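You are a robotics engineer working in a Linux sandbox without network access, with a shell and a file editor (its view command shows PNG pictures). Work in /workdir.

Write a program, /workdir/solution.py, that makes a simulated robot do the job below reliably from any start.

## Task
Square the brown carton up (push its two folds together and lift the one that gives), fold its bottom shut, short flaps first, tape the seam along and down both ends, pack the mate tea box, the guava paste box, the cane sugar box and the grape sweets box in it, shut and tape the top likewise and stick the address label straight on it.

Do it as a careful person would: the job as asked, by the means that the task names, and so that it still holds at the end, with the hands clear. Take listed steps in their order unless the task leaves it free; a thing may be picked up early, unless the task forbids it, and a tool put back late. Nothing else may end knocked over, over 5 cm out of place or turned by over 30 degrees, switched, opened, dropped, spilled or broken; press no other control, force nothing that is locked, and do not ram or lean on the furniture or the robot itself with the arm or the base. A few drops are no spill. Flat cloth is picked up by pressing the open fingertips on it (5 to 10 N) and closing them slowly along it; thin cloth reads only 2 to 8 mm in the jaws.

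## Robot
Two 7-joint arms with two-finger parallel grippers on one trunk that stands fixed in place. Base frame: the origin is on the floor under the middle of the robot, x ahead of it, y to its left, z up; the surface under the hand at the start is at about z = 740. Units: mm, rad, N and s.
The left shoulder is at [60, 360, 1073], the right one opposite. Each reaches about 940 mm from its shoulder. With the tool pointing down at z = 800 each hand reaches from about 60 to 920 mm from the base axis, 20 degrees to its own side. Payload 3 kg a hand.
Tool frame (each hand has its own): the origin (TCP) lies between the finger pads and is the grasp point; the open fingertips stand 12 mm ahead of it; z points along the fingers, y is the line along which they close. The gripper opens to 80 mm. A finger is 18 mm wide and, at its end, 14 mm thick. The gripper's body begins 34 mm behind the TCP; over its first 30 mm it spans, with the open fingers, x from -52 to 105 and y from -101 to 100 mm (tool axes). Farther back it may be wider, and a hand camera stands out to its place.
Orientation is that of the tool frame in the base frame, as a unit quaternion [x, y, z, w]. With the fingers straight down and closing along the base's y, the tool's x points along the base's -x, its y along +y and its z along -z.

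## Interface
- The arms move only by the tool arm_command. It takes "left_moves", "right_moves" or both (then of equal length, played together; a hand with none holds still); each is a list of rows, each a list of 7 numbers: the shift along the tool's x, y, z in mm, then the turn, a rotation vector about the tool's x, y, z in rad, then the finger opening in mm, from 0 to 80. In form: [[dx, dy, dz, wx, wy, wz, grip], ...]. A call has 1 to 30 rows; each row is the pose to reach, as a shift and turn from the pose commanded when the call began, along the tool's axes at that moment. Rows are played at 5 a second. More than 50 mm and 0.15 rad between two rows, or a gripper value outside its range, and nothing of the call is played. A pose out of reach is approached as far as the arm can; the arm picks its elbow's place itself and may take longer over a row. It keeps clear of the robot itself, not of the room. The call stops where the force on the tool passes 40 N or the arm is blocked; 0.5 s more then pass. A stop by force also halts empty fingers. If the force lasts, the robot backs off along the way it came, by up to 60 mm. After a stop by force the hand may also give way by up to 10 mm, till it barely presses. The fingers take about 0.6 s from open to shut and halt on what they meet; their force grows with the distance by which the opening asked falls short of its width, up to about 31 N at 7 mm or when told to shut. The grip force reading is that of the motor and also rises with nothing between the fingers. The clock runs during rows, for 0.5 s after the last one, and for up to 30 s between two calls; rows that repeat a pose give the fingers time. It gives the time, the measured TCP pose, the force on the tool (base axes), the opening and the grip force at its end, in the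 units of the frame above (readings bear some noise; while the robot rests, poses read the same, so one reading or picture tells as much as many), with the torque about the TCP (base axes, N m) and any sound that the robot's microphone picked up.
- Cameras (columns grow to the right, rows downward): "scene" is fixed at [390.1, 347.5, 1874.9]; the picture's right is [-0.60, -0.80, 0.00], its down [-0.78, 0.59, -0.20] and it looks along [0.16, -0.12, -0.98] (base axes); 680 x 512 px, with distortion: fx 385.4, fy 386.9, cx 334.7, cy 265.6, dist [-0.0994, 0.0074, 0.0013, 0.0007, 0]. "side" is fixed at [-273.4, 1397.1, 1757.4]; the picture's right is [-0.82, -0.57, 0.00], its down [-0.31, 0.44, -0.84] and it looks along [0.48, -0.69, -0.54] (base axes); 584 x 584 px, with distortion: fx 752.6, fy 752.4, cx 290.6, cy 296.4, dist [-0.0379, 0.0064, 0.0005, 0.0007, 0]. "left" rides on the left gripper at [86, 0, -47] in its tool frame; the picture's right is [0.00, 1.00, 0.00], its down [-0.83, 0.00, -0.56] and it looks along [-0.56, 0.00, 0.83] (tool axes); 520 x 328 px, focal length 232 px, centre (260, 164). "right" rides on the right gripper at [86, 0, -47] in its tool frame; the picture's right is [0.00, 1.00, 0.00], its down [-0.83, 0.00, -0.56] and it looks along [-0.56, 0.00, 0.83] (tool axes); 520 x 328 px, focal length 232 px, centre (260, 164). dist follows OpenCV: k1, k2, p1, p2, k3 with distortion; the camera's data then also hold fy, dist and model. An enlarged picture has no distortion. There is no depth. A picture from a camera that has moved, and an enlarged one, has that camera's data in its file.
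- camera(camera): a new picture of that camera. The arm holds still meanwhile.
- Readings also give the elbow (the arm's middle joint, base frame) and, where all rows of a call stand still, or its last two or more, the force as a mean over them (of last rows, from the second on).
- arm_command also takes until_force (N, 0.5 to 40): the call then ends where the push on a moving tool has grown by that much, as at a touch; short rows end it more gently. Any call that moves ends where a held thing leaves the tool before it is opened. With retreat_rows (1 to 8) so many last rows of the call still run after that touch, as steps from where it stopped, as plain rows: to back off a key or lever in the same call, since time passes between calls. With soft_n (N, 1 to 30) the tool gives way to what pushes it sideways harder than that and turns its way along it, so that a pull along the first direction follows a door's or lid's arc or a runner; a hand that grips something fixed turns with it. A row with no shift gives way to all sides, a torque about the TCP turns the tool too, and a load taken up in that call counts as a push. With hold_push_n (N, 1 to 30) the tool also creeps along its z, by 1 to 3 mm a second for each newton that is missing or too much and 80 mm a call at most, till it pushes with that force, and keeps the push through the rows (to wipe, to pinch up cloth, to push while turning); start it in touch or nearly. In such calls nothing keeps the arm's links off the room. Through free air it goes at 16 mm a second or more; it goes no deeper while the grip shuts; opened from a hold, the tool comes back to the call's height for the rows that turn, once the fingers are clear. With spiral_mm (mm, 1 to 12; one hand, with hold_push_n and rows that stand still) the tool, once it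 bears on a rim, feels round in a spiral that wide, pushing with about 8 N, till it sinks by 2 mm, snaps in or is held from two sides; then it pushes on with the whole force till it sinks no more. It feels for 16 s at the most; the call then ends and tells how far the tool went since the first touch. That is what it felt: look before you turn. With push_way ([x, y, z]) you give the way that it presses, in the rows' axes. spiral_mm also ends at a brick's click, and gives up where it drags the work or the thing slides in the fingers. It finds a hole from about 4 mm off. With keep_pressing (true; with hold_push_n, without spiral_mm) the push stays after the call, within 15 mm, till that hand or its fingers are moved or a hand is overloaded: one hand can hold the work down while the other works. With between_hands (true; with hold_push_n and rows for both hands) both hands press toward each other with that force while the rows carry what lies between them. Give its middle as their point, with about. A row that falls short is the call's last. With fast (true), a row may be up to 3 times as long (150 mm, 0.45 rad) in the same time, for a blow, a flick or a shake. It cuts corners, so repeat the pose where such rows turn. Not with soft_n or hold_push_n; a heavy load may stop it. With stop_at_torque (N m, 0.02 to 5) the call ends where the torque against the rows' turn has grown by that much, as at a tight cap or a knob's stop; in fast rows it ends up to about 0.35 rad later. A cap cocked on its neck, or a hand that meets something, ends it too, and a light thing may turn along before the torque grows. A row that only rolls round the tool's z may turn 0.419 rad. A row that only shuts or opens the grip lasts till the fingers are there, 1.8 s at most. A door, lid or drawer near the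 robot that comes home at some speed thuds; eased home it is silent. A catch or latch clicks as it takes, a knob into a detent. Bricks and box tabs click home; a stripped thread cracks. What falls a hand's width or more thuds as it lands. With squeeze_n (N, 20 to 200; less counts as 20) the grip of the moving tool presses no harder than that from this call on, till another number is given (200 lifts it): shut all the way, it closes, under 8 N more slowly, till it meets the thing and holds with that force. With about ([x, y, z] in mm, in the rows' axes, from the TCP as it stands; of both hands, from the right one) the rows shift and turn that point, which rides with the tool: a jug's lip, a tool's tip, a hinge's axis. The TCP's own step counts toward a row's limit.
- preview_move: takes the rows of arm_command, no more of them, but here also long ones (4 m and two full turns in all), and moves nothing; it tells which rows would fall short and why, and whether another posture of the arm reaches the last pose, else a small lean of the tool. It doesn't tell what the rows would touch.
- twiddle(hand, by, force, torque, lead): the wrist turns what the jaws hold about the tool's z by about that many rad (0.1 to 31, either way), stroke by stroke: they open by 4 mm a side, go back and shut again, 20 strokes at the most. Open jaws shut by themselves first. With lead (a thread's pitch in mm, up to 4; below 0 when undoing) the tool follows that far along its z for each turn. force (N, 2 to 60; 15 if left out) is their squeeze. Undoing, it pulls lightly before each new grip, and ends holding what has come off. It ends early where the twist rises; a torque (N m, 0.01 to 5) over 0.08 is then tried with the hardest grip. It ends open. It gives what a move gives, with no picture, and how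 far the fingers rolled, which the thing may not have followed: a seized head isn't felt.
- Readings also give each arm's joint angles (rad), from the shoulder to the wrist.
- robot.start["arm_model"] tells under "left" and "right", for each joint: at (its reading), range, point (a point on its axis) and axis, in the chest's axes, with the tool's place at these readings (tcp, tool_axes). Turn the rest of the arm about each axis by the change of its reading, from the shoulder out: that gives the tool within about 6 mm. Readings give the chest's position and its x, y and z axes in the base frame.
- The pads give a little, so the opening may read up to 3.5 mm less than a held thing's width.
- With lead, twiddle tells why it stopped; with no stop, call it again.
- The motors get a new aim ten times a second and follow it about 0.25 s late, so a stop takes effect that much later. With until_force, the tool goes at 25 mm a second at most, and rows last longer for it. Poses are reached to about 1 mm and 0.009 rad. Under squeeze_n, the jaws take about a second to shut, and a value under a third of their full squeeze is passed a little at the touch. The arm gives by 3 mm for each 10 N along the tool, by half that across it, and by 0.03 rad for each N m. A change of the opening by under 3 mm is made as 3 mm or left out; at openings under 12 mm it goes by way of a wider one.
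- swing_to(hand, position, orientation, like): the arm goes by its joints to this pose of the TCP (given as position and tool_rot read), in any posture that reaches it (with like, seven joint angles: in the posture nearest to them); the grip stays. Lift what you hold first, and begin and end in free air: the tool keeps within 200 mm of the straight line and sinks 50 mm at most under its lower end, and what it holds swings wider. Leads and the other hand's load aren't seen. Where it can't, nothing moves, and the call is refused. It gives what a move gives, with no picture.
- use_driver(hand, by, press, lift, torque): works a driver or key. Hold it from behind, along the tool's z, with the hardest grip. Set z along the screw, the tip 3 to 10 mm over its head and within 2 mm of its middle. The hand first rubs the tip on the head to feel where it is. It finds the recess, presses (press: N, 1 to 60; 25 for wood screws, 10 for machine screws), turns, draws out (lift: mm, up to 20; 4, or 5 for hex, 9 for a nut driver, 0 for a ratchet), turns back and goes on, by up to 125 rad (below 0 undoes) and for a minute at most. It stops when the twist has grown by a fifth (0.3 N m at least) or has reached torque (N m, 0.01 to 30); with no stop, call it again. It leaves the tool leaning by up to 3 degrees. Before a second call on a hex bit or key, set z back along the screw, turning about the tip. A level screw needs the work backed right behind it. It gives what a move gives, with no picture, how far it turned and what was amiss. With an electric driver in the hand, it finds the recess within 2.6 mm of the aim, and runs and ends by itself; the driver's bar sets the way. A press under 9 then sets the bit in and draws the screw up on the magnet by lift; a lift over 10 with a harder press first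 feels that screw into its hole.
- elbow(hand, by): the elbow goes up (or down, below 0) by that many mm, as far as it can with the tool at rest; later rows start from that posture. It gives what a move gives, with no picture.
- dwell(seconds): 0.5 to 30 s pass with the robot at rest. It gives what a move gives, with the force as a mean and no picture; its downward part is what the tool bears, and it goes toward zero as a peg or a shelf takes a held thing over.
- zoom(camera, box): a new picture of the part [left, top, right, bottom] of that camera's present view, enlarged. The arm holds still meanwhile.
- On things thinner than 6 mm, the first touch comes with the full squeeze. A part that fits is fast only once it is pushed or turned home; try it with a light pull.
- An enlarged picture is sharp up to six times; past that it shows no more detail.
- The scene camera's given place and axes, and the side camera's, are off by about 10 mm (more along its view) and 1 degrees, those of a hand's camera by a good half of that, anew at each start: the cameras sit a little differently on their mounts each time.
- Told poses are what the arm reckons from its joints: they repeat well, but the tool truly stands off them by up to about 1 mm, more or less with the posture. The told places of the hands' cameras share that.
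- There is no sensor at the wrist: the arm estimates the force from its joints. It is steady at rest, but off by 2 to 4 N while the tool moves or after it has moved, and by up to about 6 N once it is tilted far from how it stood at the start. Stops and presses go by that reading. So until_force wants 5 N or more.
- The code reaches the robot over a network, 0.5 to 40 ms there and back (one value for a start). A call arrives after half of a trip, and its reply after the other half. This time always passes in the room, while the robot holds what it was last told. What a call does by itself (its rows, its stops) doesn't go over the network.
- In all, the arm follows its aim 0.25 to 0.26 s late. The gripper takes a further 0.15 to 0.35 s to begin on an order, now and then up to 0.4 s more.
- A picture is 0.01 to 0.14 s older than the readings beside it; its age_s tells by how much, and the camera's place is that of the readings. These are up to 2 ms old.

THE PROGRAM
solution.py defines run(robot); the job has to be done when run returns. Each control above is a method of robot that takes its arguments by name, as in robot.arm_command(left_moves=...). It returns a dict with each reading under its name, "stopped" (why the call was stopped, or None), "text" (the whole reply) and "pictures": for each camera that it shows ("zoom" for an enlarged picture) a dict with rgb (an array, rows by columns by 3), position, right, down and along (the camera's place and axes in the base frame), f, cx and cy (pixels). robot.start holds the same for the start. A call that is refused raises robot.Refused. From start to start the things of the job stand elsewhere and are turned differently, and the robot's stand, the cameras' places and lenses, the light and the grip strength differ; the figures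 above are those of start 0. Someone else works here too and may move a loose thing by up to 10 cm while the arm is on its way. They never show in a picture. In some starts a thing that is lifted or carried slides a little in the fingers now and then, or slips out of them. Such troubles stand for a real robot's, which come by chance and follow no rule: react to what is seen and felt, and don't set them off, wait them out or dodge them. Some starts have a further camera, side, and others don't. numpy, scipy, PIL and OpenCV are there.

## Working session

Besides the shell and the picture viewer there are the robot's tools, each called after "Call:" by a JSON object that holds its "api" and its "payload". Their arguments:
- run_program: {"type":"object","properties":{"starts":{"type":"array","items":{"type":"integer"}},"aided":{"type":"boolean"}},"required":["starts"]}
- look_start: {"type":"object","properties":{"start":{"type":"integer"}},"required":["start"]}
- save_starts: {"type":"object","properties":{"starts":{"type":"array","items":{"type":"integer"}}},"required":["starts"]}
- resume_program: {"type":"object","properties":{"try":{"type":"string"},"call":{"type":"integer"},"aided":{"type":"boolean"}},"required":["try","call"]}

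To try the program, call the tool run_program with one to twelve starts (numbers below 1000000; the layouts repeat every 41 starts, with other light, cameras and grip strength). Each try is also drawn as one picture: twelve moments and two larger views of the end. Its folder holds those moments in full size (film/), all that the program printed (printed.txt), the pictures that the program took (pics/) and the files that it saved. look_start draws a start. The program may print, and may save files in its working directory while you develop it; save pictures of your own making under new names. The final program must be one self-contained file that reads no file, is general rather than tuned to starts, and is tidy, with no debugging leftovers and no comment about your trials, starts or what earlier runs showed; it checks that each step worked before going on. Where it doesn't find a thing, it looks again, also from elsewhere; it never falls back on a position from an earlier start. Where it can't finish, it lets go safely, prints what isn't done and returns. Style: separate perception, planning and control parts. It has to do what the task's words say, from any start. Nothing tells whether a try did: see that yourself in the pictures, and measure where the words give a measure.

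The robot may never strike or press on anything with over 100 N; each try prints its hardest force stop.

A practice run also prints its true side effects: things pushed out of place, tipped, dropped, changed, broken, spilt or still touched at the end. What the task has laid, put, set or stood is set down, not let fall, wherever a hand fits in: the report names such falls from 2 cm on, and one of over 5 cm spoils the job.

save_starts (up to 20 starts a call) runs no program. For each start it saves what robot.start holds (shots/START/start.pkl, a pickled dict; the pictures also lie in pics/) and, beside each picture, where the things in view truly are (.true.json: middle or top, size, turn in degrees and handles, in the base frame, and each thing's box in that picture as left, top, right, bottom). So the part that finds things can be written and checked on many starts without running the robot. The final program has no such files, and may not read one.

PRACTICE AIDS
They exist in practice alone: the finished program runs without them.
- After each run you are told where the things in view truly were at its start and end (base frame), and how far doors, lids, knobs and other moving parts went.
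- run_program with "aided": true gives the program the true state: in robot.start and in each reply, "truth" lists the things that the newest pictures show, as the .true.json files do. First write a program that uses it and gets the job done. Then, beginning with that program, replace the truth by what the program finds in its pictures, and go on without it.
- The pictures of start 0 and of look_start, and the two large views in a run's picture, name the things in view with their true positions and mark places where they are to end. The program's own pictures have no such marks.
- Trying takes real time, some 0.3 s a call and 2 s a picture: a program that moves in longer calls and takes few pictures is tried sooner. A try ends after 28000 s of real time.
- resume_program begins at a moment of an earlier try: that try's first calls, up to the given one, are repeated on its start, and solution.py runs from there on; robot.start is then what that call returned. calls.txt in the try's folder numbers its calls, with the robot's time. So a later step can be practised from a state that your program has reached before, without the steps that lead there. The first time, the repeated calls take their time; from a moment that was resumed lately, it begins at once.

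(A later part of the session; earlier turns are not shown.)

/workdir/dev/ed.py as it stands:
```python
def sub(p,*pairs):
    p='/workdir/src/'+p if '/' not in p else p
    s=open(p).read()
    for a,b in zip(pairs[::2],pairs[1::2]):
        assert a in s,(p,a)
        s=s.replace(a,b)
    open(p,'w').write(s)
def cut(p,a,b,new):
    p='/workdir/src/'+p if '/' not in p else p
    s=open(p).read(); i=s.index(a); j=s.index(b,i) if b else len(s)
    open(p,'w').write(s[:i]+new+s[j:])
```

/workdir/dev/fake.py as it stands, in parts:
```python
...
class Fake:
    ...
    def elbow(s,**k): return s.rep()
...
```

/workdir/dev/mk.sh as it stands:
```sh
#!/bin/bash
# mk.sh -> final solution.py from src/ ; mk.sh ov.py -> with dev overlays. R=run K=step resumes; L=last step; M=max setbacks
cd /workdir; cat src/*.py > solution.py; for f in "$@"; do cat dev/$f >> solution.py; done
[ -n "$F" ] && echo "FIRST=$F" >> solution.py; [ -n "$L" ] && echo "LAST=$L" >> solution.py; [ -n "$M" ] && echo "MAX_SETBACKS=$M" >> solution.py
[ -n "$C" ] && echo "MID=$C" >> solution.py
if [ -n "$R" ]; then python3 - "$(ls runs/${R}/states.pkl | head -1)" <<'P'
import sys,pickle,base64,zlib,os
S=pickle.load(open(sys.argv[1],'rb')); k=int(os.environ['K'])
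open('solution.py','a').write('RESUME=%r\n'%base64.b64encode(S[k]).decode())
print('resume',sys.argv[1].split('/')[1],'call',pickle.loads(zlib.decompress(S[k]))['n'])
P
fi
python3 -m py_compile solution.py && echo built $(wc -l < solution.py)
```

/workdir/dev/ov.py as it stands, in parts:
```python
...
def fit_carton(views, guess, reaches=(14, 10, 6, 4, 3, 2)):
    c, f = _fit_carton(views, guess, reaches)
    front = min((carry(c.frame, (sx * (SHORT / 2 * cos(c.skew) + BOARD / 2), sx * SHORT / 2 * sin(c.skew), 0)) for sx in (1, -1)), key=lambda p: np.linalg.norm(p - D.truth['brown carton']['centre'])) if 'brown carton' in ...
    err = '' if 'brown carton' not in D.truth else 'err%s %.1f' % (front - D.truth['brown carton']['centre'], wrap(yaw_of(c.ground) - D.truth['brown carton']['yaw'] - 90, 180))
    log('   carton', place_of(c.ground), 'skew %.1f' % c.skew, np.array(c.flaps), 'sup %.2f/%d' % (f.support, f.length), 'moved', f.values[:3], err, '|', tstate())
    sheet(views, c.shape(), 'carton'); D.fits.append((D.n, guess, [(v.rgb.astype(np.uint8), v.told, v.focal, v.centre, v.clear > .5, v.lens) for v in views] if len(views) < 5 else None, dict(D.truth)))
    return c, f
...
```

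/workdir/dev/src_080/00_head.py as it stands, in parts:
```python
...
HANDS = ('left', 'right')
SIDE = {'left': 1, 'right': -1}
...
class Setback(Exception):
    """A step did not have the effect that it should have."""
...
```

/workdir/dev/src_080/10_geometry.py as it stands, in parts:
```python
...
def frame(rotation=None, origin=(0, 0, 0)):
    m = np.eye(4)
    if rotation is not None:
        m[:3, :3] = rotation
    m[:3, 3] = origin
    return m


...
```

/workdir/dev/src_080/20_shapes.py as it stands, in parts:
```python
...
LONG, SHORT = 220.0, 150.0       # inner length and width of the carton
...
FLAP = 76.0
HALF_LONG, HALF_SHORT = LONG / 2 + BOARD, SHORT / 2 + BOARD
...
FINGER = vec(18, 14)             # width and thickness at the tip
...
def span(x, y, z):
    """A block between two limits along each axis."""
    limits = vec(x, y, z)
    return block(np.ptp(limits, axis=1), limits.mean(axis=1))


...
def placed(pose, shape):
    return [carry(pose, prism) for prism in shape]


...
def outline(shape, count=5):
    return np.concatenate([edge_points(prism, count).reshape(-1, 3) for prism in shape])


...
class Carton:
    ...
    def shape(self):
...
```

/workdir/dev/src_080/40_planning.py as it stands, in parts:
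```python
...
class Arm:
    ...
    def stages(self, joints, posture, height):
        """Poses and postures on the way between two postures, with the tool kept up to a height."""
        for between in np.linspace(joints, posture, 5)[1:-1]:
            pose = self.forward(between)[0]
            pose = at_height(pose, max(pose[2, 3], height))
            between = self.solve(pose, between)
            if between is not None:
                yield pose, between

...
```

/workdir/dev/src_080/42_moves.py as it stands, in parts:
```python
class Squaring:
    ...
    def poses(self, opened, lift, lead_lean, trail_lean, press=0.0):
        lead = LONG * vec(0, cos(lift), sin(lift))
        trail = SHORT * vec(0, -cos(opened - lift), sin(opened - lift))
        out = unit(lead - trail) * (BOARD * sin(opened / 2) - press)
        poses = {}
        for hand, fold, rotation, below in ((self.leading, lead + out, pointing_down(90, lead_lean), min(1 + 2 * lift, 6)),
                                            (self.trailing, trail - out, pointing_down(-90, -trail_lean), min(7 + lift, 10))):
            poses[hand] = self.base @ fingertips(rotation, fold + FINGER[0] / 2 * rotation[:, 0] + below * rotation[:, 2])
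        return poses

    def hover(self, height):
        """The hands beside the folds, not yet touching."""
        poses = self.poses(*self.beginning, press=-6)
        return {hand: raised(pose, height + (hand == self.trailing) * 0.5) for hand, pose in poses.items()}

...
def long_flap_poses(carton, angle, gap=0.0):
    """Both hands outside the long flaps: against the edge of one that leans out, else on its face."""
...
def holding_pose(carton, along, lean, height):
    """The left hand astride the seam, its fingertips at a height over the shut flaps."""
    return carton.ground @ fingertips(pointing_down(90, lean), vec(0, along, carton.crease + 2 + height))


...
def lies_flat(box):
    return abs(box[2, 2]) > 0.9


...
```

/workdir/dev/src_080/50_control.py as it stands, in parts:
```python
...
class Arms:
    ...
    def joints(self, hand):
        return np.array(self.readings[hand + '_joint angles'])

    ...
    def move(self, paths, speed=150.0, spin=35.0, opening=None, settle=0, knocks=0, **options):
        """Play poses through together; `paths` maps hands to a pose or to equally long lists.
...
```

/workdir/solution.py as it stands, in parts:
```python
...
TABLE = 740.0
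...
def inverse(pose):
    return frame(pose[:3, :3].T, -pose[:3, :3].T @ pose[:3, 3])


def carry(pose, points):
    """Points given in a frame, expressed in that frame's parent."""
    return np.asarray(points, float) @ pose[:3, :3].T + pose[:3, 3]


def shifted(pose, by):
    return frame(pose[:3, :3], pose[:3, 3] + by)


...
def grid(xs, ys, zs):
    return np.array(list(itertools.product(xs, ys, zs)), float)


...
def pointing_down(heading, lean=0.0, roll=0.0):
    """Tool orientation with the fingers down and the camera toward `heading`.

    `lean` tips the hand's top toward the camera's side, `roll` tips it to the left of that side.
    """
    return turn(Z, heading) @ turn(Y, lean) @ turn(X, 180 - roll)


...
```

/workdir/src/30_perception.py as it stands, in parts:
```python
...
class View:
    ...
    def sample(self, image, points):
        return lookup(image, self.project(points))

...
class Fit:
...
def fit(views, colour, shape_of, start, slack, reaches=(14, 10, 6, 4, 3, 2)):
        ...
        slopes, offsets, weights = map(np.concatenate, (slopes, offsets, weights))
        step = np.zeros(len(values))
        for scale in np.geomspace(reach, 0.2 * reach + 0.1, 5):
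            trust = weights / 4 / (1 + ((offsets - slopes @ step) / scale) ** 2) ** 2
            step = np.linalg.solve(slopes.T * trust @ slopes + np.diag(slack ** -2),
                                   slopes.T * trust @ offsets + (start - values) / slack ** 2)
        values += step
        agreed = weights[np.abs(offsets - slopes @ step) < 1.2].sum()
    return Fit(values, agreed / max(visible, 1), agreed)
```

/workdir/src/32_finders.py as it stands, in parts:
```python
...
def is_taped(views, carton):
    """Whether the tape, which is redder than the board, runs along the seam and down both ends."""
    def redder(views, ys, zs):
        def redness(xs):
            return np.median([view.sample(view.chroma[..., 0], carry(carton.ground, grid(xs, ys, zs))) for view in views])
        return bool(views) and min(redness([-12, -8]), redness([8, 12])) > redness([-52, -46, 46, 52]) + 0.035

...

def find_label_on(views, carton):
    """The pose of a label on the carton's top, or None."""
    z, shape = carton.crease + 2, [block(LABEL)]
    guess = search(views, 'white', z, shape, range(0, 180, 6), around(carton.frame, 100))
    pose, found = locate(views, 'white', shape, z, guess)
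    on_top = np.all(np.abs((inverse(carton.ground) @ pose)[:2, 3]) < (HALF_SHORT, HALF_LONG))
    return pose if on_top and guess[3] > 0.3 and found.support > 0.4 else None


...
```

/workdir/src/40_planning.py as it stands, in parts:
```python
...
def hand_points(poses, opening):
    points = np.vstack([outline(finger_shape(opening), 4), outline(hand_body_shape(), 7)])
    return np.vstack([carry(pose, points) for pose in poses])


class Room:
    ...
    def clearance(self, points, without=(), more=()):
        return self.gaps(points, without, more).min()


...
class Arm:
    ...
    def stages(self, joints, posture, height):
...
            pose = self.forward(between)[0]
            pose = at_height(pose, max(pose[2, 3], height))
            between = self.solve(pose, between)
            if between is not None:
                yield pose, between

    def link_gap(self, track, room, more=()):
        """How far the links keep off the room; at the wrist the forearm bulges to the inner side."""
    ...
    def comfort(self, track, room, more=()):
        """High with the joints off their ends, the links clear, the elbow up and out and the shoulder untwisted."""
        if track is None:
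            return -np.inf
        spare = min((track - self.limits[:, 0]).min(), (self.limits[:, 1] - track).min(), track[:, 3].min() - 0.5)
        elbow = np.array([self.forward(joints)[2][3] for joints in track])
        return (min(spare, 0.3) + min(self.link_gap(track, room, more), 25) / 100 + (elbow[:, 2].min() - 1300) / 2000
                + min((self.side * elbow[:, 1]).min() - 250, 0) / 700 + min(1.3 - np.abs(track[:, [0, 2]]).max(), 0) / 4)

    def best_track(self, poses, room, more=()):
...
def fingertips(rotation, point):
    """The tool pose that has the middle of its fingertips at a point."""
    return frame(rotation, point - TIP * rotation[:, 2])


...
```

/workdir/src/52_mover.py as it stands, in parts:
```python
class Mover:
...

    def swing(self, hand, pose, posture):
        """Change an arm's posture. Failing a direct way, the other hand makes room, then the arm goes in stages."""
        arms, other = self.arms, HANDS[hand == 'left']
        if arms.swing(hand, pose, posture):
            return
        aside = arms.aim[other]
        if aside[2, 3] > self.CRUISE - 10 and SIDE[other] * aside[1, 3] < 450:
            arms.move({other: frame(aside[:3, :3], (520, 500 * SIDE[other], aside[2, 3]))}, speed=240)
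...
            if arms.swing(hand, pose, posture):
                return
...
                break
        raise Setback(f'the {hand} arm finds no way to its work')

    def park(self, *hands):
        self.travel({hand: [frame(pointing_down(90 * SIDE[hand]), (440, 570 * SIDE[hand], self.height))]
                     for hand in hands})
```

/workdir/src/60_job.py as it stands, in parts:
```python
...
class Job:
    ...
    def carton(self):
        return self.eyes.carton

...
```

Call:
{"api": "resume_program", "payload": {"try": "081_start173", "call": 477}}

```text
start 173: the program ran to its end; ended at 782 s after 13 calls; force stops 0; side effects: parcel label is still touched; picture: runs/082_start173/film.png
truly, at the start (base frame, mm): brown carton middle [575.0, 105.0, 742.0], turned -90.0 degrees; mate tea box middle [468.0, 261.0, 759.0], turned -172.0 degrees; brown carton inside top [520.0, 105.0, 818.0], turned -90.0 degrees; guava paste box middle [450.0, 471.0, 757.0], turned -98.0 degrees; cane sugar box middle [708.0, 291.0, 755.0], turned -167.0 degrees; grape sweets box middle [644.0, 445.0, 756.0], turned -87.0 degrees; address label middle [565.0, -420.0, 815.0], turned -90.0 degrees; red tape gun middle [614.0, -268.0, 769.0], turned 5.0 degrees; brown carton right wall middle [575.0, -80.0, 744.0], turned to 2.0 degrees (shut 90.0, open 0.0); brown carton back wall middle [575.0, -45.0, 751.0], turned to 178.0 degrees (shut 90.0, open 0.0); brown carton right top flap middle [670.0, -80.0, 744.0], turned to -0.0 degrees (shut 90.0, open 0.0); brown carton back top flap middle [674.0, -45.0, 751.0], turned to 0.0 degrees (shut 90.0, open 0.0); brown carton right bottom flap middle [480.0, -80.0, 744.0], turned to -0.0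 degrees (shut 90.0, open 0.0); brown carton back bottom flap middle [476.0, -45.0, 751.0], turned to 0.0 degrees (shut 90.0, open 0.0); brown carton left bottom flap middle [480.0, 140.0, 748.0], turned to 0.0 degrees (shut 90.0, open 0.0); label feeder middle [591.0, -420.0, 777.0], turned -90.0 degrees
truly, at the end (base frame, mm): brown carton middle [651.0, 7.0, 802.0], turned -92.0 degrees; mate tea box middle [559.0, -67.0, 766.0], turned 173.0 degrees; brown carton inside top [575.0, 9.0, 748.0], turned -92.0 degrees; guava paste box middle [564.0, 20.0, 762.0], turned -2.0 degrees; cane sugar box middle [562.0, 8.0, 794.0], turned -1.0 degrees; grape sweets box middle [561.0, 8.0, 825.0], turned 179.0 degrees; address label middle [520.0, -38.0, 1093.0], turned 6.0 degrees; brown carton right top flap middle [573.0, -63.0, 858.0], turned to 91.7 degrees (shut 90.0, open 0.0); brown carton back top flap middle [536.0, 13.0, 863.0], turned to 90.4 degrees (shut 90.0, open 0.0); brown carton front top flap middle [613.0, 8.0, 863.0], turned to 90.3 degrees (shut 90.0, open 0.0); brown carton left top flap middle [576.0, 84.0, 857.0], turned to 93.2 degrees (shut 90.0, open 0.0); brown carton right wall middle [571.0, -101.0, 802.0], turned to 91.2 degrees (shut 90.0, open 0.0); brown carton back wall middle [498.0, 14.0, 802.0], turned to 88.8 degrees (shut 90.0, open 0.0); brown carton left wall middle [577.0, 123.0, 802.0], turned to 91.2 degrees (shut 90.0, open 0.0); table football ball middle [557.0, 504.0, 763.0], turned -176.0 degrees; brown carton right bottom flap middle [573.0, -63.0, 745.0], turned to 89.7 degrees (shut 90.0, open 0.0)
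truly, parts that move: brown carton right wall turns from 90 (shut) to 0 (open) degrees: 2 at the start, 2 to 135 on the way, 91.2 at the end; brown carton back wall turns from 90 (shut) to 0 (open) degrees: 178 at the start, 45 to 178 on the way, 88.8 at the end; brown carton right top flap turns from 90 (shut) to 0 (open) degrees: -0 at the start, -0 to 150.4 on the way, 91.7 at the end; brown carton back top flap turns from 90 (shut) to 0 (open) degrees: 0 at the start, -93.5 to 90.5 on the way, 90.4 at the end; brown carton right bottom flap turns from 90 (shut) to 0 (open) degrees: -0 at the start, -0 to 150.5 on the way, 89.7 at the end; brown carton back bottom flap turns from 90 (shut) to 0 (open) degrees: 0 at the start, -2.4 to 90.4 on the way, 90 at the end; brown carton left bottom flap turns from 90 (shut) to 0 (open) degrees: 0 at the start, 0 to 152.2 on the way, 89.7 at the end; brown carton left wall turns from 90 (shut) to 0 (open) degrees: 2 at the start, 2 to 135 on the way, 91.2 at the end
q [-0.17, -0.21, -0.14, 2.31, -2.67, -0.42, -2.27]
stage [ 634. -344. 1169.] [-0.02, -0.18, -0.11, 2.26, -1.82, -0.04, -1.7]
stage [ 674. -322. 1199.] [0.11, -0.16, -0.07, 2.2, -0.98, 0.34, -1.13]
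stage [ 633. -241. 1147.] [0.26, -0.13, -0.03, 2.15, -0.14, 0.72, -0.57]
goal [0.4, -0.1, 0.0, 2.1, 0.7, 1.1, 0.0] [ 526.  -62. 1139.] False [-0.17, -0.21, -0.14, 2.31, -2.67, -0.42, -2.27]
f0.50 [0.11, -0.16, -0.07, 2.2, -0.98, 0.34, -1.13] [ 674. -322. 1199.] False [-0.17, -0.21, -0.14, 2.31, -2.67, -0.42, -2.27]
f0.25 [-0.03, -0.18, -0.1, 2.26, -1.83, -0.04, -1.7] [ 634. -344. 1169.] False [-0.17, -0.21, -0.14, 2.31, -2.67, -0.42, -2.27]
f0.12 [-0.1, -0.2, -0.12, 2.28, -2.26, -0.24, -2.0] [ 579. -373. 1121.] True [-0.1, -0.19, -0.12, 2.28, -2.28, -0.24, -1.98]
goal [0.4, -0.1, 0.0, 2.1, 0.7, 1.1, 0.0] [ 526.  -62. 1139.] False [-0.1, -0.19, -0.12, 2.28, -2.28, -0.24, -1.98]
f0.50 [0.15, -0.15, -0.06, 2.19, -0.79, 0.43, -0.99] [ 672. -311. 1191.] False [-0.1, -0.19, -0.12, 2.28, -2.28, -0.24, -1.98]
f0.25 [0.02, -0.17, -0.09, 2.23, -1.53, 0.1, -1.48] [ 659. -334. 1192.] False [-0.1, -0.19, -0.12, 2.28, -2.28, -0.24, -1.98]
f0.12 [-0.04, -0.18, -0.11, 2.25, -1.92, -0.08, -1.74] [ 626. -347. 1161.] True [-0.06, -0.18, -0.09, 2.24, -1.95, -0.09, -1.71]
goal [0.4, -0.1, 0.0, 2.1, 0.7, 1.1, 0.0] [ 526.  -62. 1139.] False [-0.06, -0.18, -0.09, 2.24, -1.95, -0.09, -1.71]
f0.50 [0.17, -0.14, -0.04, 2.17, -0.62, 0.51, -0.85] [ 667. -299. 1183.] False [-0.06, -0.18, -0.09, 2.24, -1.95, -0.09, -1.71]
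f0.25 [0.05, -0.16, -0.07, 2.21, -1.29, 0.21, -1.28] [ 673. -328. 1204.] False [-0.06, -0.18, -0.09, 2.24, -1.95, -0.09, -1.71]
f0.12 [-0.01, -0.17, -0.08, 2.23, -1.63, 0.05, -1.5] [ 655. -335. 1189.] True [-0.04, -0.17, -0.04, 2.22, -1.63, 0.05, -1.5]
goal [0.4, -0.1, 0.0, 2.1, 0.7, 1.1, 0.0] [ 526.  -62. 1139.] True [0.36, -0.1, 0.03, 2.1, 0.7, 1.1, 0.0]
```

```bash
cd /workdir; cat > /tmp/e.py <<'P'
exec(open('/workdir/dev/ed.py').read())
cut('52_mover.py','    def swing(self, hand, pose, posture):','    def park','''    def swing(self, hand, pose, posture):
        """Change an arm's posture. Failing a direct way, the other hand makes room, then the arm goes in stages."""
        arms, other = self.arms, HANDS[hand == 'left']
        if arms.swing(hand, pose, posture):
            return
        aside = arms.aim[other]
        if aside[2, 3] > self.CRUISE - 10 and SIDE[other] * aside[1, 3] < 450:
            arms.move({other: frame(aside[:3, :3], (520, 500 * SIDE[other], aside[2, 3]))}, speed=240)
        for _ in range(12):
            if arms.swing(hand, pose, posture):
                return
            stages = self.models[hand].stages(arms.joints(hand), posture, min(self.height, arms.aim[hand][2, 3]))
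            if not any(arms.swing(hand, *stage) for stage in stages):
                break
        raise Setback(f'the {hand} arm finds no way to its work')

''')
sub('40_planning.py','''        """Poses and postures on the way between two postures, with the tool kept up to a height."""
        for between in np.linspace(joints, posture, 5)[1:-1]:
''','''        """Poses and postures ever less of the way from one posture to another, with the tool kept up to a height."""
        for share in (0.5, 0.25, 0.12, 0.06):
            between = joints + share * (posture - joints)
''')
P
python3 /tmp/e.py; R=081_start173 K=16 M=6 dev/mk.sh ov.py
```

```text
resume 081_start173 call 462
built 2544
```

Call:
{"api": "resume_program", "payload": {"try": "081_start173", "call": 462, "aided": true}}

```text
start 173: the program ran to its end; ended at 848 s after 72 calls; force stops 0; side effects: none; picture: runs/083_start173/film.png
truly, at the start (base frame, mm): brown carton middle [575.0, 105.0, 742.0], turned -90.0 degrees; mate tea box middle [468.0, 261.0, 759.0], turned -172.0 degrees; brown carton inside top [520.0, 105.0, 818.0], turned -90.0 degrees; guava paste box middle [450.0, 471.0, 757.0], turned -98.0 degrees; cane sugar box middle [708.0, 291.0, 755.0], turned -167.0 degrees; grape sweets box middle [644.0, 445.0, 756.0], turned -87.0 degrees; address label middle [565.0, -420.0, 815.0], turned -90.0 degrees; red tape gun middle [614.0, -268.0, 769.0], turned 5.0 degrees; brown carton right wall middle [575.0, -80.0, 744.0], turned to 2.0 degrees (shut 90.0, open 0.0); brown carton back wall middle [575.0, -45.0, 751.0], turned to 178.0 degrees (shut 90.0, open 0.0); brown carton right top flap middle [670.0, -80.0, 744.0], turned to -0.0 degrees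 (shut 90.0, open 0.0); brown carton back top flap middle [674.0, -45.0, 751.0], turned to 0.0 degrees (shut 90.0, open 0.0); brown carton right bottom flap middle [480.0, -80.0, 744.0], turned to -0.0 degrees (shut 90.0, open 0.0); brown carton back bottom flap middle [476.0, -45.0, 751.0], turned to 0.0 degrees (shut 90.0, open 0.0); brown carton left bottom flap middle [480.0, 140.0, 748.0], turned to 0.0 degrees (shut 90.0, open 0.0); label feeder middle [591.0, -420.0, 777.0], turned -90.0 degrees
truly, at the end (base frame, mm): brown carton middle [651.0, 5.0, 802.0], turned -91.0 degrees; mate tea box middle [559.0, -70.0, 766.0], turned 174.0 degrees; brown carton inside top [574.0, 7.0, 748.0], turned -91.0 degrees; guava paste box middle [563.0, 17.0, 762.0], turned -2.0 degrees; cane sugar box middle [562.0, 6.0, 794.0], turned -1.0 degrees; grape sweets box middle [560.0, 6.0, 825.0], turned 180.0 degrees; address label middle [541.0, 15.0, 865.0], turned -1.0 degrees; table football ball middle [557.0, 504.0, 763.0], turned -176.0 degrees; small wooden dish middle [560.0, 510.0, 754.0], turned -90.0 degrees; label feeder middle [591.0, -420.0, 777.0], turned -90.0 degrees
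truly, parts that move: brown carton right wall turns from 90 (shut) to 0 (open) degrees: 2 at the start, 2 to 135 on the way, 91.2 at the end; brown carton back wall turns from 90 (shut) to 0 (open) degrees: 178 at the start, 45 to 178 on the way, 88.8 at the end; brown carton right top flap turns from 90 (shut) to 0 (open) degrees: -0 at the start, -0 to 150.4 on the way, 91.5 at the end; brown carton back top flap turns from 90 (shut) to 0 (open) degrees: 0 at the start, -93.5 to 90.5 on the way, 90.4 at the end; brown carton right bottom flap turns from 90 (shut) to 0 (open) degrees: -0 at the start, -0 to 150.5 on the way, 89.7 at the end; brown carton back bottom flap turns from 90 (shut) to 0 (open) degrees: 0 at the start, -2.4 to 90.4 on the way, 90 at the end; brown carton left bottom flap turns from 90 (shut) to 0 (open) degrees: 0 at the start, 0 to 152.2 on the way, 89.7 at the end; brown carton left wall turns from 90 (shut) to 0 (open) degrees: 2 at the start, 2 to 135 on the way, 91.2 at the end
Done.
```

View /workdir/runs/083_start173/film.png

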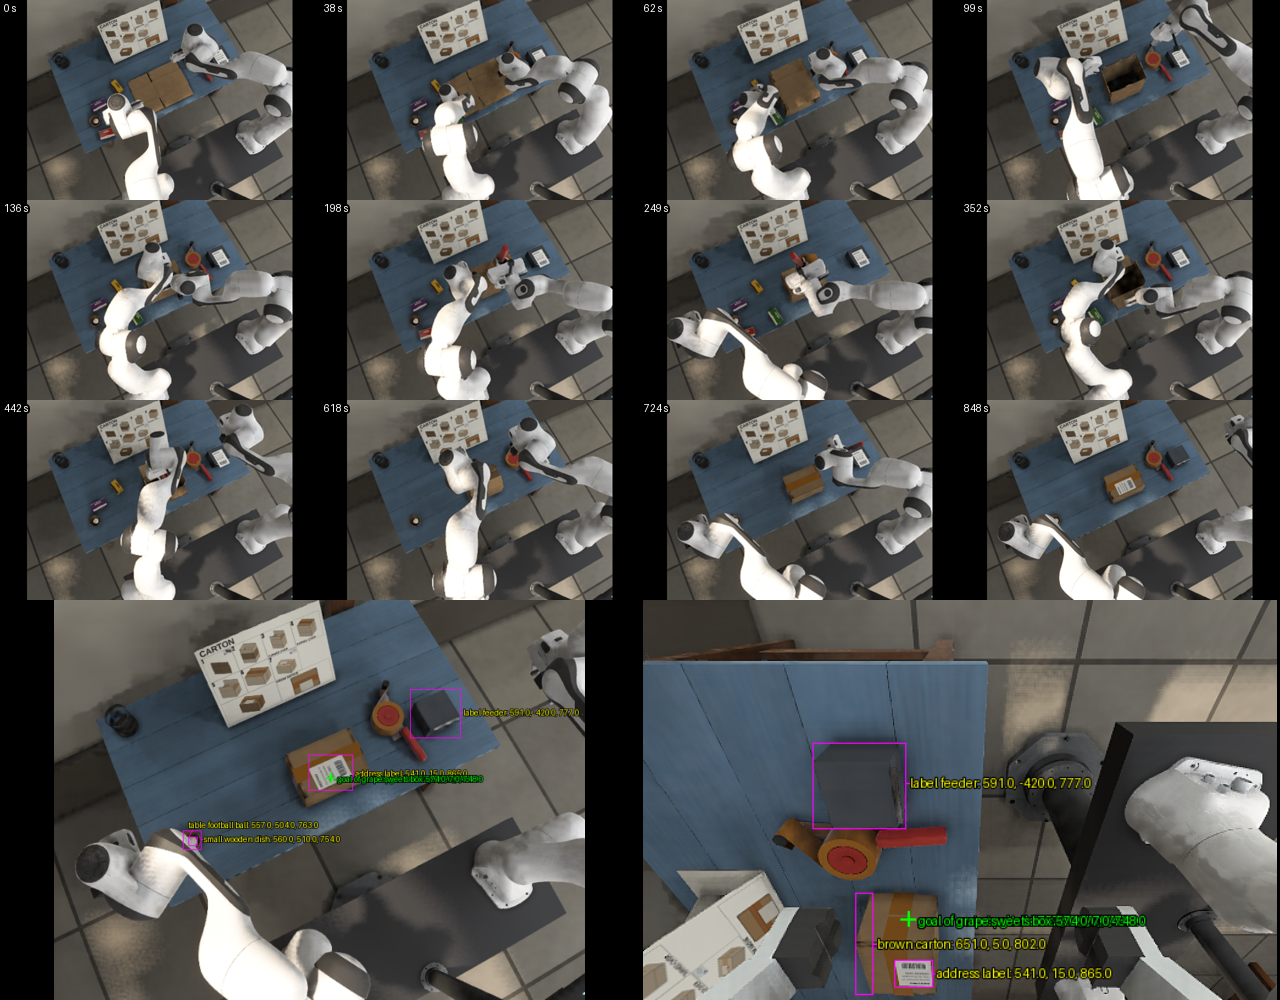

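```bash
cd /workdir; grep -E "swing_to R" runs/083_start173/log.txt | cut -c1-130; echo; for r in 171 177; do grep -E "passed its limit" runs/081_start$r/log.txt | cut -c1-220; done; cp -r src dev/src_083; cat src/00_head.py src/10_geometry.py src/20_shapes.py
```

```text
#479 772s <genexpr>/swing swing_to R[ 580 -363 1126] F[ 0.8 -0.6  0. ] w0 q[-0.2 -0.2 -0.   2.2 -2.4 -0.3 -1.8] | C[651   7 802] y
#480 773s <genexpr>/swing swing_to R[ 625 -335 1171] F[ 0.6 -0.2  0.7] w0 q[-0.1 -0.2  0.   2.2 -2.  -0.1 -1.6] | C[651   7 802] y
#481 774s <genexpr>/swing swing_to R[ 653 -326 1204] F[-0.5 -1.  -0.9] w0 q[-0.1 -0.2  0.   2.2 -1.7  0.  -1.4] | C[651   7 802] y
#482 777s <genexpr>/swing swing_to R[ 674 -327 1227] F[0.6 0.9 0. ] w0 q[-0.  -0.2  0.   2.2 -1.1  0.3 -1.1] | C[651   7 802] y-92
#483 781s swing/swing swing_to R[ 540 -109 1167] F[-0.1 -1.   0. ] w0 q[ 0.3 -0.2  0.   2.1  0.7  1.1  0. ] | C[651   7 802] y-92 

#53 62s square/push_folds L[523  80 850] F[0.5 0.5 0.5] w30 R[ 482 -235  855] F[ 1.3 -4.5  1.2] w30 | C[508 -29 791] y-97 t27 w76  stopped in row 4 (right hand): the force on the tool passed its limit at 40 N (the readin
#41 48s square/push_folds L[506  85 873] F[-1.   5.2 -0.3] w30 R[ 600 -166  872] F[-0.7 -2.2  0.5] w30 | C[543 -12 803] y-69 t34 w100  stopped in row 3 (left hand): the force on the tool passed its limit at 40 N (the rea
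"""Square a flat carton, tape its bottom, pack four boxes, tape its top and label it.

The file has five parts: geometry and shapes, perception, planning, control and the job.
Lengths are in mm, angles in degrees unless they are joint angles, forces in N.
A pose or frame is a 4 x 4 matrix in the robot's base frame.
"""
import itertools
import re
from contextlib import contextmanager, suppress
from dataclasses import dataclass, field, replace
from functools import partial

import cv2
import numpy as np
from scipy.optimize import least_squares
from scipy.spatial.transform import Rotation

HANDS = ('left', 'right')
SIDE = {'left': 1, 'right': -1}
TABLE = 740.0


class Setback(Exception):
    """A step did not have the effect that it should have."""


class Shortfall(Setback):
    """An arm could not go all the way."""


# ======================================================================== geometry

X, Y, Z = np.eye(3)


def vec(*values):
    return np.array(values, float)


def unit(v):
    return np.asarray(v, float) / np.linalg.norm(v)


def sin(degrees):
    return np.sin(np.radians(degrees))


def cos(degrees):
    return np.cos(np.radians(degrees))


def wrap(degrees, period=360.0):
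    return (degrees + period / 2) % period - period / 2


def azimuth(v):
    return np.degrees(np.arctan2(v[1], v[0]))


def turn(axis, degrees):
    """Rotation matrix about a unit axis."""
    return cv2.Rodrigues(np.asarray(axis, float) * np.radians(degrees))[0]


def frame(rotation=None, origin=(0, 0, 0)):
    m = np.eye(4)
    if rotation is not None:
        m[:3, :3] = rotation
    m[:3, 3] = origin
    return m


def planar(x, y, yaw, z=0.0):
    return frame(turn(Z, yaw), (x, y, z))


def yaw_of(pose):
    return azimuth(pose[:3, 0])


def inverse(pose):
    return frame(pose[:3, :3].T, -pose[:3, :3].T @ pose[:3, 3])


def carry(pose, points):
    """Points given in a frame, expressed in that frame's parent."""
    return np.asarray(points, float) @ pose[:3, :3].T + pose[:3, 3]


def shifted(pose, by):
    return frame(pose[:3, :3], pose[:3, 3] + by)


def raised(pose, by):
    return shifted(pose, by * Z)


def at_height(pose, z):
    return raised(pose, z - pose[2, 3])


def backed(pose, by):
    """A tool pose drawn back along its fingers."""
    return shifted(pose, -by * pose[:3, 2])


def rotation_vector(matrix):
    return Rotation.from_matrix(matrix).as_rotvec()


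def blend(a, b, share):
    step = rotation_vector(a[:3, :3].T @ b[:3, :3]) * share
    return frame(a[:3, :3] @ cv2.Rodrigues(step)[0], a[:3, 3] + (b[:3, 3] - a[:3, 3]) * share)


def apart(a, b):
    """Distance and angle between two poses."""
    angle = np.linalg.norm(rotation_vector(a[:3, :3].T @ b[:3, :3]))
    return np.linalg.norm(a[:3, 3] - b[:3, 3]), np.degrees(angle)


def grid(xs, ys, zs):
    return np.array(list(itertools.product(xs, ys, zs)), float)


def corners(size):
    return grid(*[(-s / 2, s / 2) for s in size])


def pointing_down(heading, lean=0.0, roll=0.0):
    """Tool orientation with the fingers down and the camera toward `heading`.

    `lean` tips the hand's top toward the camera's side, `roll` tips it to the left of that side.
    """
    return turn(Z, heading) @ turn(Y, lean) @ turn(X, 180 - roll)


# ======================================================================== shapes
# A shape is a list of convex prisms, each an array of its lower and its upper ring of corners.

BOARD = 3.6                      # thickness of the carton's board
LONG, SHORT = 220.0, 150.0       # inner length and width of the carton
DEPTH = 121.0                    # between the creases of the long flaps
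STEP = 4.0                       # the short flaps are creased this much deeper
FLAP = 76.0
HALF_LONG, HALF_SHORT = LONG / 2 + BOARD, SHORT / 2 + BOARD
CARTON_FLOOR = TABLE + BOARD

BOXES = {                        # colour and size, in the order of packing
    'mate tea box': ('green', (100.0, 56.0, 38.0)),
    'guava paste box': ('red', (95.0, 54.0, 34.0)),
    'cane sugar box': ('yellow', (90.0, 52.0, 30.0)),
    'grape sweets box': ('purple', (95.0, 50.0, 32.0)),
}

# The tape gun's frame: x from the middle of the handle toward the roller, y toward the roll.
GUN_HEIGHT = 58.0
GUN_ROLLER = vec(235, -33, 0)
GUN_ROLL = vec(129.5, 26, 0)
GUN_TAIL = -60.0
GUN_HANDLE_WIDTH = 22.0
GUN_GRIP = frame(pointing_down(180), (59, 0, 2))     # the tool on the handle

# The label's frame: x from its free end toward the feeder.
LABEL = (114.0, 76.0, 0.4)
LABEL_HEIGHT = 75.0

TIP = 10.0                       # from the tool's origin to the fingertips
FINGER = vec(18, 14)             # width and thickness at the tip


def block(size, centre=(0, 0, 0)):
    ring = vec((-1, -1, 0), (1, -1, 0), (1, 1, 0), (-1, 1, 0))
    return np.stack([ring - Z, ring + Z]) * np.asarray(size) / 2 + centre


def span(x, y, z):
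    """A block between two limits along each axis."""
    limits = vec(x, y, z)
    return block(np.ptp(limits, axis=1), limits.mean(axis=1))


def drum(radius, height, centre, sides=16):
    angles = np.arange(sides) * 360 / sides
    ring = radius * np.c_[cos(angles), sin(angles), np.zeros(sides)]
    return np.stack([ring - Z * height / 2, ring + Z * height / 2]) + centre


def placed(pose, shape):
    return [carry(pose, prism) for prism in shape]


def edge_points(prism, count):
    """Points along all edges of a prism, as an array of edges by points."""
    lower, upper = prism
    starts = np.concatenate([lower, upper, lower])
    ends = np.concatenate([np.roll(lower, 1, 0), np.roll(upper, 1, 0), upper])
    return starts[:, None] + (ends - starts)[:, None] * np.linspace(0, 1, count)[:, None]


def outline(shape, count=5):
    return np.concatenate([edge_points(prism, count).reshape(-1, 3) for prism in shape])


def distance_to(shape, points):
    """A lower bound of each point's distance from a shape; negative inside it."""
    nearest = np.full(len(points), np.inf)
    for lower, upper in shape:
        axis, sides = upper[0] - lower[0], np.roll(lower, -1, 0) - lower
        normals = np.vstack([np.cross(sides, axis), axis, -axis])
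        anchors = np.vstack([lower, upper[0], lower[0]])
        normals *= np.sign(np.sum(normals * (anchors - (lower + upper).mean(0) / 2), 1))[:, None]
        normals /= np.linalg.norm(normals, axis=1)[:, None]
        nearest = np.minimum(nearest, np.max(points @ normals.T - np.sum(normals * anchors, 1), axis=1))
    return nearest


def gun_shape():
    return [span((GUN_TAIL, 70), (-11, 11), (-15, 15)), drum(55, 50, GUN_ROLL),
            span((70, 247), (-46, 0), (-GUN_HEIGHT / 2, GUN_HEIGHT / 2))]


def gun_red_shape():
    return [span((GUN_TAIL, 71), (-11, 11), (-14, 14)), drum(37, 1, GUN_ROLL + 27 * Z, 24)]


def feeder_shape():
    return [span((-34, 86), (-59, 59), (-LABEL_HEIGHT, 0)), block(LABEL)]


def own_shape(name):
    """The shape of a loose thing in its own frame."""
    return gun_shape() if name == 'gun' else feeder_shape() if name == 'label' else [block(BOXES[name][1])]


def finger_shape(opening):
    """Both fingers, in the tool's frame."""
    inner = opening / 2
    prisms = []
    for side in (1, -1):
        ring = vec((-9, 0, 0), (9, 0, 0), (9, side, 0), (-9, side, 0))
        prisms.append(np.stack([ring * (1, 14, 1) + (0, side * inner, TIP),
                                ring * (1.2, 26, 1) + (0, side * inner, -34)]))
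    return prisms


def hand_body_shape():
    """The gripper's body, its plug, its camera and the wrist, in the tool's frame."""
    return [span((-20, 20), (-102, 102), (-100, -34)), span((-55, -20), (-17, 17), (-88, -50)),
            span((20, 112), (-17, 17), (-90, -55)), drum(48, 150, (0, 0, -175), 8)]


@dataclass
class Carton:
    """The squared carton.

    Its frame lies in its middle, with y along the long walls and z toward the end being worked on.
    Flaps are listed for the sides +x, -x, +y and -y: 0 is in line with the wall, 90 is shut.
    """
    frame: np.ndarray
    skew: float = 0.0
    flaps: tuple = (0, 0, 0, 0)
    other_flaps: tuple = (0, 0, 0, 0)

    def shape(self):
        slant = vec(cos(self.skew), sin(self.skew), 0)
        sides = [(SHORT / 2 * slant, Y, LONG, DEPTH / 2), (-SHORT / 2 * slant, -Y, LONG, DEPTH / 2),
                 (LONG / 2 * Y, -slant, SHORT, DEPTH / 2 - STEP), (-LONG / 2 * Y, slant, SHORT, DEPTH / 2 - STEP)]
        prisms = []
        for (middle, along, length, reach), flap, other in zip(sides, self.flaps, self.other_flaps):
            wall = frame(np.c_[np.cross(along, Z), along, Z], middle)
            prisms.append(carry(wall, span((0, BOARD), (-length / 2, length / 2), (-reach, reach))))
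            for end, angle in ((1, flap), (-1, other)):
                hinge = wall @ frame(turn(Y, -end * angle), (BOARD / 2, 0, end * reach))
                prisms.append(carry(hinge, block((BOARD, length - 4, FLAP), (0, 0, end * FLAP / 2))))
        return placed(self.frame, prisms)

    def bulk(self):
        """For a standing carton with its long flaps spread: the room that it takes up, seen from above."""
        far, near = (HALF_SHORT + FLAP * sin(np.clip(-flap, 0, 90)) for flap in self.flaps[:2])
        edge = self.crease + FLAP * cos(np.clip(-max(self.flaps[:2]), 0, 90))
        return placed(self.ground, [span((-near, far), (-LONG / 2, LONG / 2), (TABLE, edge)),
                                    span((-HALF_SHORT, HALF_SHORT), (-HALF_LONG, HALF_LONG), (TABLE, self.crease + FLAP))])

    def moved(self, dx, dy, yaw):
        pose = frame(turn(Z, yaw) @ self.frame[:3, :3], self.frame[:3, 3] + (dx, dy, 0))
        return replace(self, frame=pose)

    @property
    def standing(self):
        return self.frame[2, 2] > 0.7

    @property
    def ground(self):
        """A level frame on the floor under the carton, with y along the long walls."""
        return planar(*self.frame[:2, 3], azimuth(self.frame[:3, 1]) - 90)

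    @property
    def crease(self):
        """For a standing carton: the height of the upper long flaps' creases."""
        return self.frame[2, 3] + DEPTH / 2


OPEN, SHUT = (0, 0, 0, 0), (90, 90, 90, 90)
FLAT = -88.0                     # the skew of the flat carton


def standing_carton(x, y, yaw, shut_below, flaps=OPEN):
    height = TABLE + DEPTH / 2 + (BOARD / 2 if shut_below else FLAP)
    return Carton(planar(x, y, yaw, height), 0.0, flaps, SHUT if shut_below else OPEN)


def lying_carton(x, y, yaw, skew=0.0, shut_behind=False):
    """The carton on a long wall; `yaw` is the way from the worked end to the other one."""
    pose = planar(x, y, yaw, TABLE + SHORT / 2 * cos(skew) + BOARD) @ frame(turn(Y, -90))
    return Carton(pose, skew, OPEN, SHUT if shut_behind else OPEN)
```

```bash
cd /workdir; dev/mk.sh; awk 'length>120{print FILENAME":"FNR": "$0}' src/*.py; python3 - <<'P'
import ast,re,collections
s=open('/workdir/solution.py').read(); t=ast.parse(s)
names=collections.Counter(re.findall(r'[A-Za-z_]\w*',s))
for n in ast.walk(t):
    if isinstance(n,(ast.FunctionDef,ast.ClassDef)) and names[n.name]<2: print('unused def',n.name)
    if isinstance(n,ast.Name) and isinstance(n.ctx,ast.Store) and names[n.id]<2: print('unused name',n.id)
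    if isinstance(n,ast.Attribute) and isinstance(n.ctx,ast.Store) and names[n.attr]<2: print('unused attr',n.attr)
for f in ast.walk(t):
    if isinstance(f,ast.FunctionDef):
        loads={n.id for n in ast.walk(f) if isinstance(n,ast.Name) and isinstance(n.ctx,ast.Load)}
        for n in ast.walk(f):
            if isinstance(n,ast.Name) and isinstance(n.ctx,ast.Store) and n.id not in loads and n.id!='_': print('local',f.name,n.id)
        for a in f.args.args:
            if a.arg not in loads and a.arg!='self': print('arg',f.name,a.arg)
print(len(re.findall(r'\n\n\n\n',s)),'triple blanks')
P
grep -nE "#" solution.py | grep -v "=====" | cut -c1-150
```

```text
built 2400
src/20_shapes.py:146:                                     span((-HALF_SHORT, HALF_SHORT), (-HALF_LONG, HALF_LONG), (TABLE, self.crease + FLAP))])
src/30_perception.py:193:         score = cv2.filter2D(evidence, -1, inside / inside.sum() - 0.7 * rim / rim.sum(), borderType=cv2.BORDER_CONSTANT)
src/32_finders.py:74:             return np.median([view.sample(view.chroma[..., 0], carry(carton.ground, grid(xs, ys, zs))) for view in views])
src/40_planning.py:102:         """The poses between two ends as the joints turn evenly, in postures near the given ones; [] if there are none."""
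src/40_planning.py:137:                 + min((self.side * elbow[:, 1]).min() - 250, 0) / 700 + min(1.3 - np.abs(track[:, [0, 2]]).max(), 0) / 4)
src/40_planning.py:169:     return [frame(pointing_down(SIDE[hand] * heading, lean), (x, SIDE[hand] * y, 1130)) for x, y, heading, lean in stations]
src/42_moves.py:28:         for hand, fold, rotation, below in ((self.leading, lead + out, pointing_down(90, lead_lean), min(1 + 2 * lift, 6)),
src/42_moves.py:29:                                             (self.trailing, trail - out, pointing_down(-90, -trail_lean), min(7 + lift, 10))):
src/42_moves.py:30:             poses[hand] = self.base @ fingertips(rotation, fold + FINGER[0] / 2 * rotation[:, 0] + below * rotation[:, 2])
src/42_moves.py:43:                  self.trailing: shifted(last[self.trailing], -away * out)} for back, aside, away in ((0, 14, 12), (25, 14, 35))]
src/42_moves.py:323:     for ahead in () if lies_flat(box) else sorted((box[:3, 2], -box[:3, 2]), key=lambda way: way @ (top - (600, 350, 0))):
src/42_moves.py:451:         gaps = [room.clearance(outline(carton.shape(), 12)), room.clearance(hand_points([long_flap_poses(carton, -60, 8)['left']], 80))]
src/60_job.py:681:         pinning = [holding_pose(self.carton, along, 38, height) for along, height in ((90, 60), (90, 14), (40, 14), (40, -3))]
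0 triple blanks
139:# A shape is a list of convex prisms, each an array of its lower and its upper ring of corners.
141:BOARD = 3.6                      # thickness of the carton's board
142:LONG, SHORT = 220.0, 150.0       # inner length and width of the carton
143:DEPTH = 121.0                    # between the creases of the long flaps
144:STEP = 4.0                       # the short flaps are creased this much deeper
149:BOXES = {                        # colour and size, in the order of packing
156:# The tape gun's frame: x from the middle of the handle toward the roller, y toward the roll.
162:GUN_GRIP = frame(pointing_down(180), (59, 0, 2))     # the tool on the handle
164:# The label's frame: x from its free end toward the feeder.
168:TIP = 10.0                       # from the tool's origin to the fingertips
169:FINGER = vec(18, 14)             # width and thickness at the tip
305:FLAT = -88.0                     # the skew of the flat carton
321:# Colours as log(red / green), log(blue / green) under white light.
326:# In the carton's dim inside, colours are faint; there they are told by how they differ from the board.
331:AREA = vec((280, 1120), (-800, 820))     # the x and y limits of all that is looked at
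332:MOUNT_SPREAD = vec(4, 4, 7, 0.4, 0.4, 0.4)     # the usual errors of a camera's mount, in mm and degrees
553:    support: float      # share of the visible silhouette along which the picture has an edge
554:    length: float       # of that part of the silhouette, in pixels
837:    # Postures to begin a search from: fingers down, toward the other hand, and ahead in two ways.
966:    # opening of the carton, lift of the lower long wall, lean of the two hands, push
972:    PLACES = (0, -20, 20, -35, 35)     # along the folds
1104:LONG_FLAP_SIDE = {'left': 1, 'right': -1}     # the left hand takes the far flap, the right one the near flap
1105:STAGGER = 40.0                                # each hand works this far to its own side
1157:# Weak fingers let a level gun sag, and a push across the gun prises them open. So the weaker they are,
1158:# the more steeply they lift it and the more squarely they hold it to the carton's ends.
1214:PACKING_LEAN = 26.0              # lets the hand's camera pass over the near wall
1342:LABEL_PITCH = 52.0               # how far the fingers that take the label point down
1363:LABEL_PLACE = vec(-32, 0, 0)     # the label's middle on the carton's top
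1390:DRIFT = vec(4, 1, -2.5)          # how far a carton may wander from its spot while it is shut
1716:        self.views = []          # those in which the carton was last found
1816:        self.spot = None                 # where the carton stands for the work
1817:        self.outcomes = []               # the states in which the present step may leave the carton
1818:        self.hold = None                 # where and how high the left hand last pressed on the carton
1819:        self.gun_home = None             # while the gun is out: where it belongs
1820:        self.gun_pitch = None            # and how steeply it was lifted
1821:        self.box_home = None             # while a box is in the hand: its name and where it was grasped
1822:        self.failed_grasps = []          # on boxes, for the arm or the fingers meeting something
1823:        self.lifted = set()              # the boxes that have been in the hand
1824:        self.balked = set()              # and those that have been taken out again for not going down
1825:        self.first_end = -1              # the end of the carton at which the first box lies
1826:        self.stack = CARTON_FLOOR        # the height of what lies in the carton's middle
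1827:        self.label_side = None           # while the label is in the hand: the side of that hand's camera
1881:    # ---- the carton
2056:    # ---- the tape
2192:    # ---- the boxes
2281:        self.arms.raise_elbow('left')       # which keeps the wrist off the short flap
2325:    # ---- the label
```

```bash
cd /workdir; grep -n "\.length" src/*.py; cat > /tmp/e.py <<'P'
exec(open('/workdir/dev/ed.py').read())
sub('20_shapes.py','''        return placed(self.ground, [span((-near, far), (-LONG / 2, LONG / 2), (TABLE, edge)),
                                    span((-HALF_SHORT, HALF_SHORT), (-HALF_LONG, HALF_LONG), (TABLE, self.crease + FLAP))])
''','''        body = span((-HALF_SHORT, HALF_SHORT), (-HALF_LONG, HALF_LONG), (TABLE, self.crease + FLAP))
        return placed(self.ground, [span((-near, far), (-LONG / 2, LONG / 2), (TABLE, edge)), body])
''')
sub('30_perception.py','''        score = cv2.filter2D(evidence, -1, inside / inside.sum() - 0.7 * rim / rim.sum(), borderType=cv2.BORDER_CONSTANT)
''','''        pattern = inside / inside.sum() - 0.7 * rim / rim.sum()
        score = cv2.filter2D(evidence, -1, pattern, borderType=cv2.BORDER_CONSTANT)
''','''    length: float       # of that part of the silhouette, in pixels
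''','','return Fit(values, agreed / max(visible, 1), agreed)','return Fit(values, agreed / max(visible, 1))')
cut('32_finders.py','    def redder(views, ys, zs):','def find_label_on','''    def redness(witnesses, xs, ys, zs):
        points = carry(carton.ground, grid(xs, ys, zs))
        return np.median([view.sample(view.chroma[..., 0], points) for view in witnesses])

    def covered(witnesses, ys, zs):
        return bool(witnesses) and (min(redness(witnesses, xs, ys, zs) for xs in ((-12, -8), (8, 12)))
                                    > redness(witnesses, (-52, -46, 46, 52), ys, zs) + 0.035)

    seam = [covered(views, range(y, y + 40, 5), [carton.crease + 2]) for y in range(-100, 100, 40)]
    ends = [covered([view for view in views if end * (inverse(carton.ground) @ view.pose)[1, 3] > 180],
                    [end * HALF_LONG], carton.crease - np.arange(12, 36, 3)) for end in (1, -1)]
    return all(seam + ends)


''')
sub('40_planning.py','''"""The poses between two ends as the joints turn evenly, in postures near the given ones; [] if there are none."""''',
'''"""The poses between two ends as the joints turn evenly, in postures near the given ones; or []."""''',
'''        return (min(spare, 0.3) + min(self.link_gap(track, room, more), 25) / 100 + (elbow[:, 2].min() - 1300) / 2000
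                + min((self.side * elbow[:, 1]).min() - 250, 0) / 700 + min(1.3 - np.abs(track[:, [0, 2]]).max(), 0) / 4)
''','''        up, out, twist = elbow[:, 2].min(), (self.side * elbow[:, 1]).min(), np.abs(track[:, [0, 2]]).max()
        return (min(spare, 0.3) + min(self.link_gap(track, room, more), 25) / 100
                + (up - 1300) / 2000 + min(out - 250, 0) / 700 + min(1.3 - twist, 0) / 4)
''','''    return [frame(pointing_down(SIDE[hand] * heading, lean), (x, SIDE[hand] * y, 1130)) for x, y, heading, lean in stations]
''','''    return [frame(pointing_down(SIDE[hand] * heading, lean), (x, SIDE[hand] * y, 1130))
            for x, y, heading, lean in stations]
''')
cut('42_moves.py','''        poses = {}
        for hand, fold, rotation, below in''','    def hover','''        return {self.leading: self._on_fold(lead + out, pointing_down(90, lead_lean), min(1 + 2 * lift, 6)),
                self.trailing: self._on_fold(trail - out, pointing_down(-90, -trail_lean), min(7 + lift, 10))}

    def _on_fold(self, fold, rotation, below):
        return self.base @ fingertips(rotation, fold + FINGER[0] / 2 * rotation[:, 0] + below * rotation[:, 2])

''')
sub('42_moves.py','''                 self.trailing: shifted(last[self.trailing], -away * out)} for back, aside, away in ((0, 14, 12), (25, 14, 35))]
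''','''                 self.trailing: shifted(last[self.trailing], -away * out)}
                for back, aside, away in ((0, 14, 12), (25, 14, 35))]
''','''    for ahead in () if lies_flat(box) else sorted((box[:3, 2], -box[:3, 2]), key=lambda way: way @ (top - (600, 350, 0))):
''','''    ways = () if lies_flat(box) else (box[:3, 2], -box[:3, 2])
    for ahead in sorted(ways, key=lambda way: way @ (top - (600, 350, 0))):
''','''        gaps = [room.clearance(outline(carton.shape(), 12)), room.clearance(hand_points([long_flap_poses(carton, -60, 8)['left']], 80))]
''','''        behind = hand_points([long_flap_poses(carton, -60, 8)['left']], 80)
        gaps = [room.clearance(outline(carton.shape(), 12)), room.clearance(behind)]
''')
sub('60_job.py','''        pinning = [holding_pose(self.carton, along, 38, height) for along, height in ((90, 60), (90, 14), (40, 14), (40, -3))]
''','''        pinning = [holding_pose(self.carton, along, 38, height)
                   for along, height in ((90, 60), (90, 14), (40, 14), (40, -3))]
''')
sub('/workdir/dev/ov.py',"'sup %.2f/%d' % (f.support, f.length)","'sup %.2f' % f.support")
P
python3 /tmp/e.py; awk 'length>120{print FILENAME":"FNR}' src/*.py; dev/mk.sh; cp solution.py dev/final_084.py; grep -n "^# ====" solution.py; tail -5 solution.py
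```

```text
built 2409
31:# ======================================================================== geometry
138:# ======================================================================== shapes
319:# ======================================================================== perception
792:# ======================================================================== planning
1428:# ======================================================================== control
1690:# ======================================================================== the job
            print('Not done:', ', '.join(name for name, _ in steps[index:]))
            return
    with suppress(Setback):
        job.mover.park(*HANDS)
    print('Done.')
```

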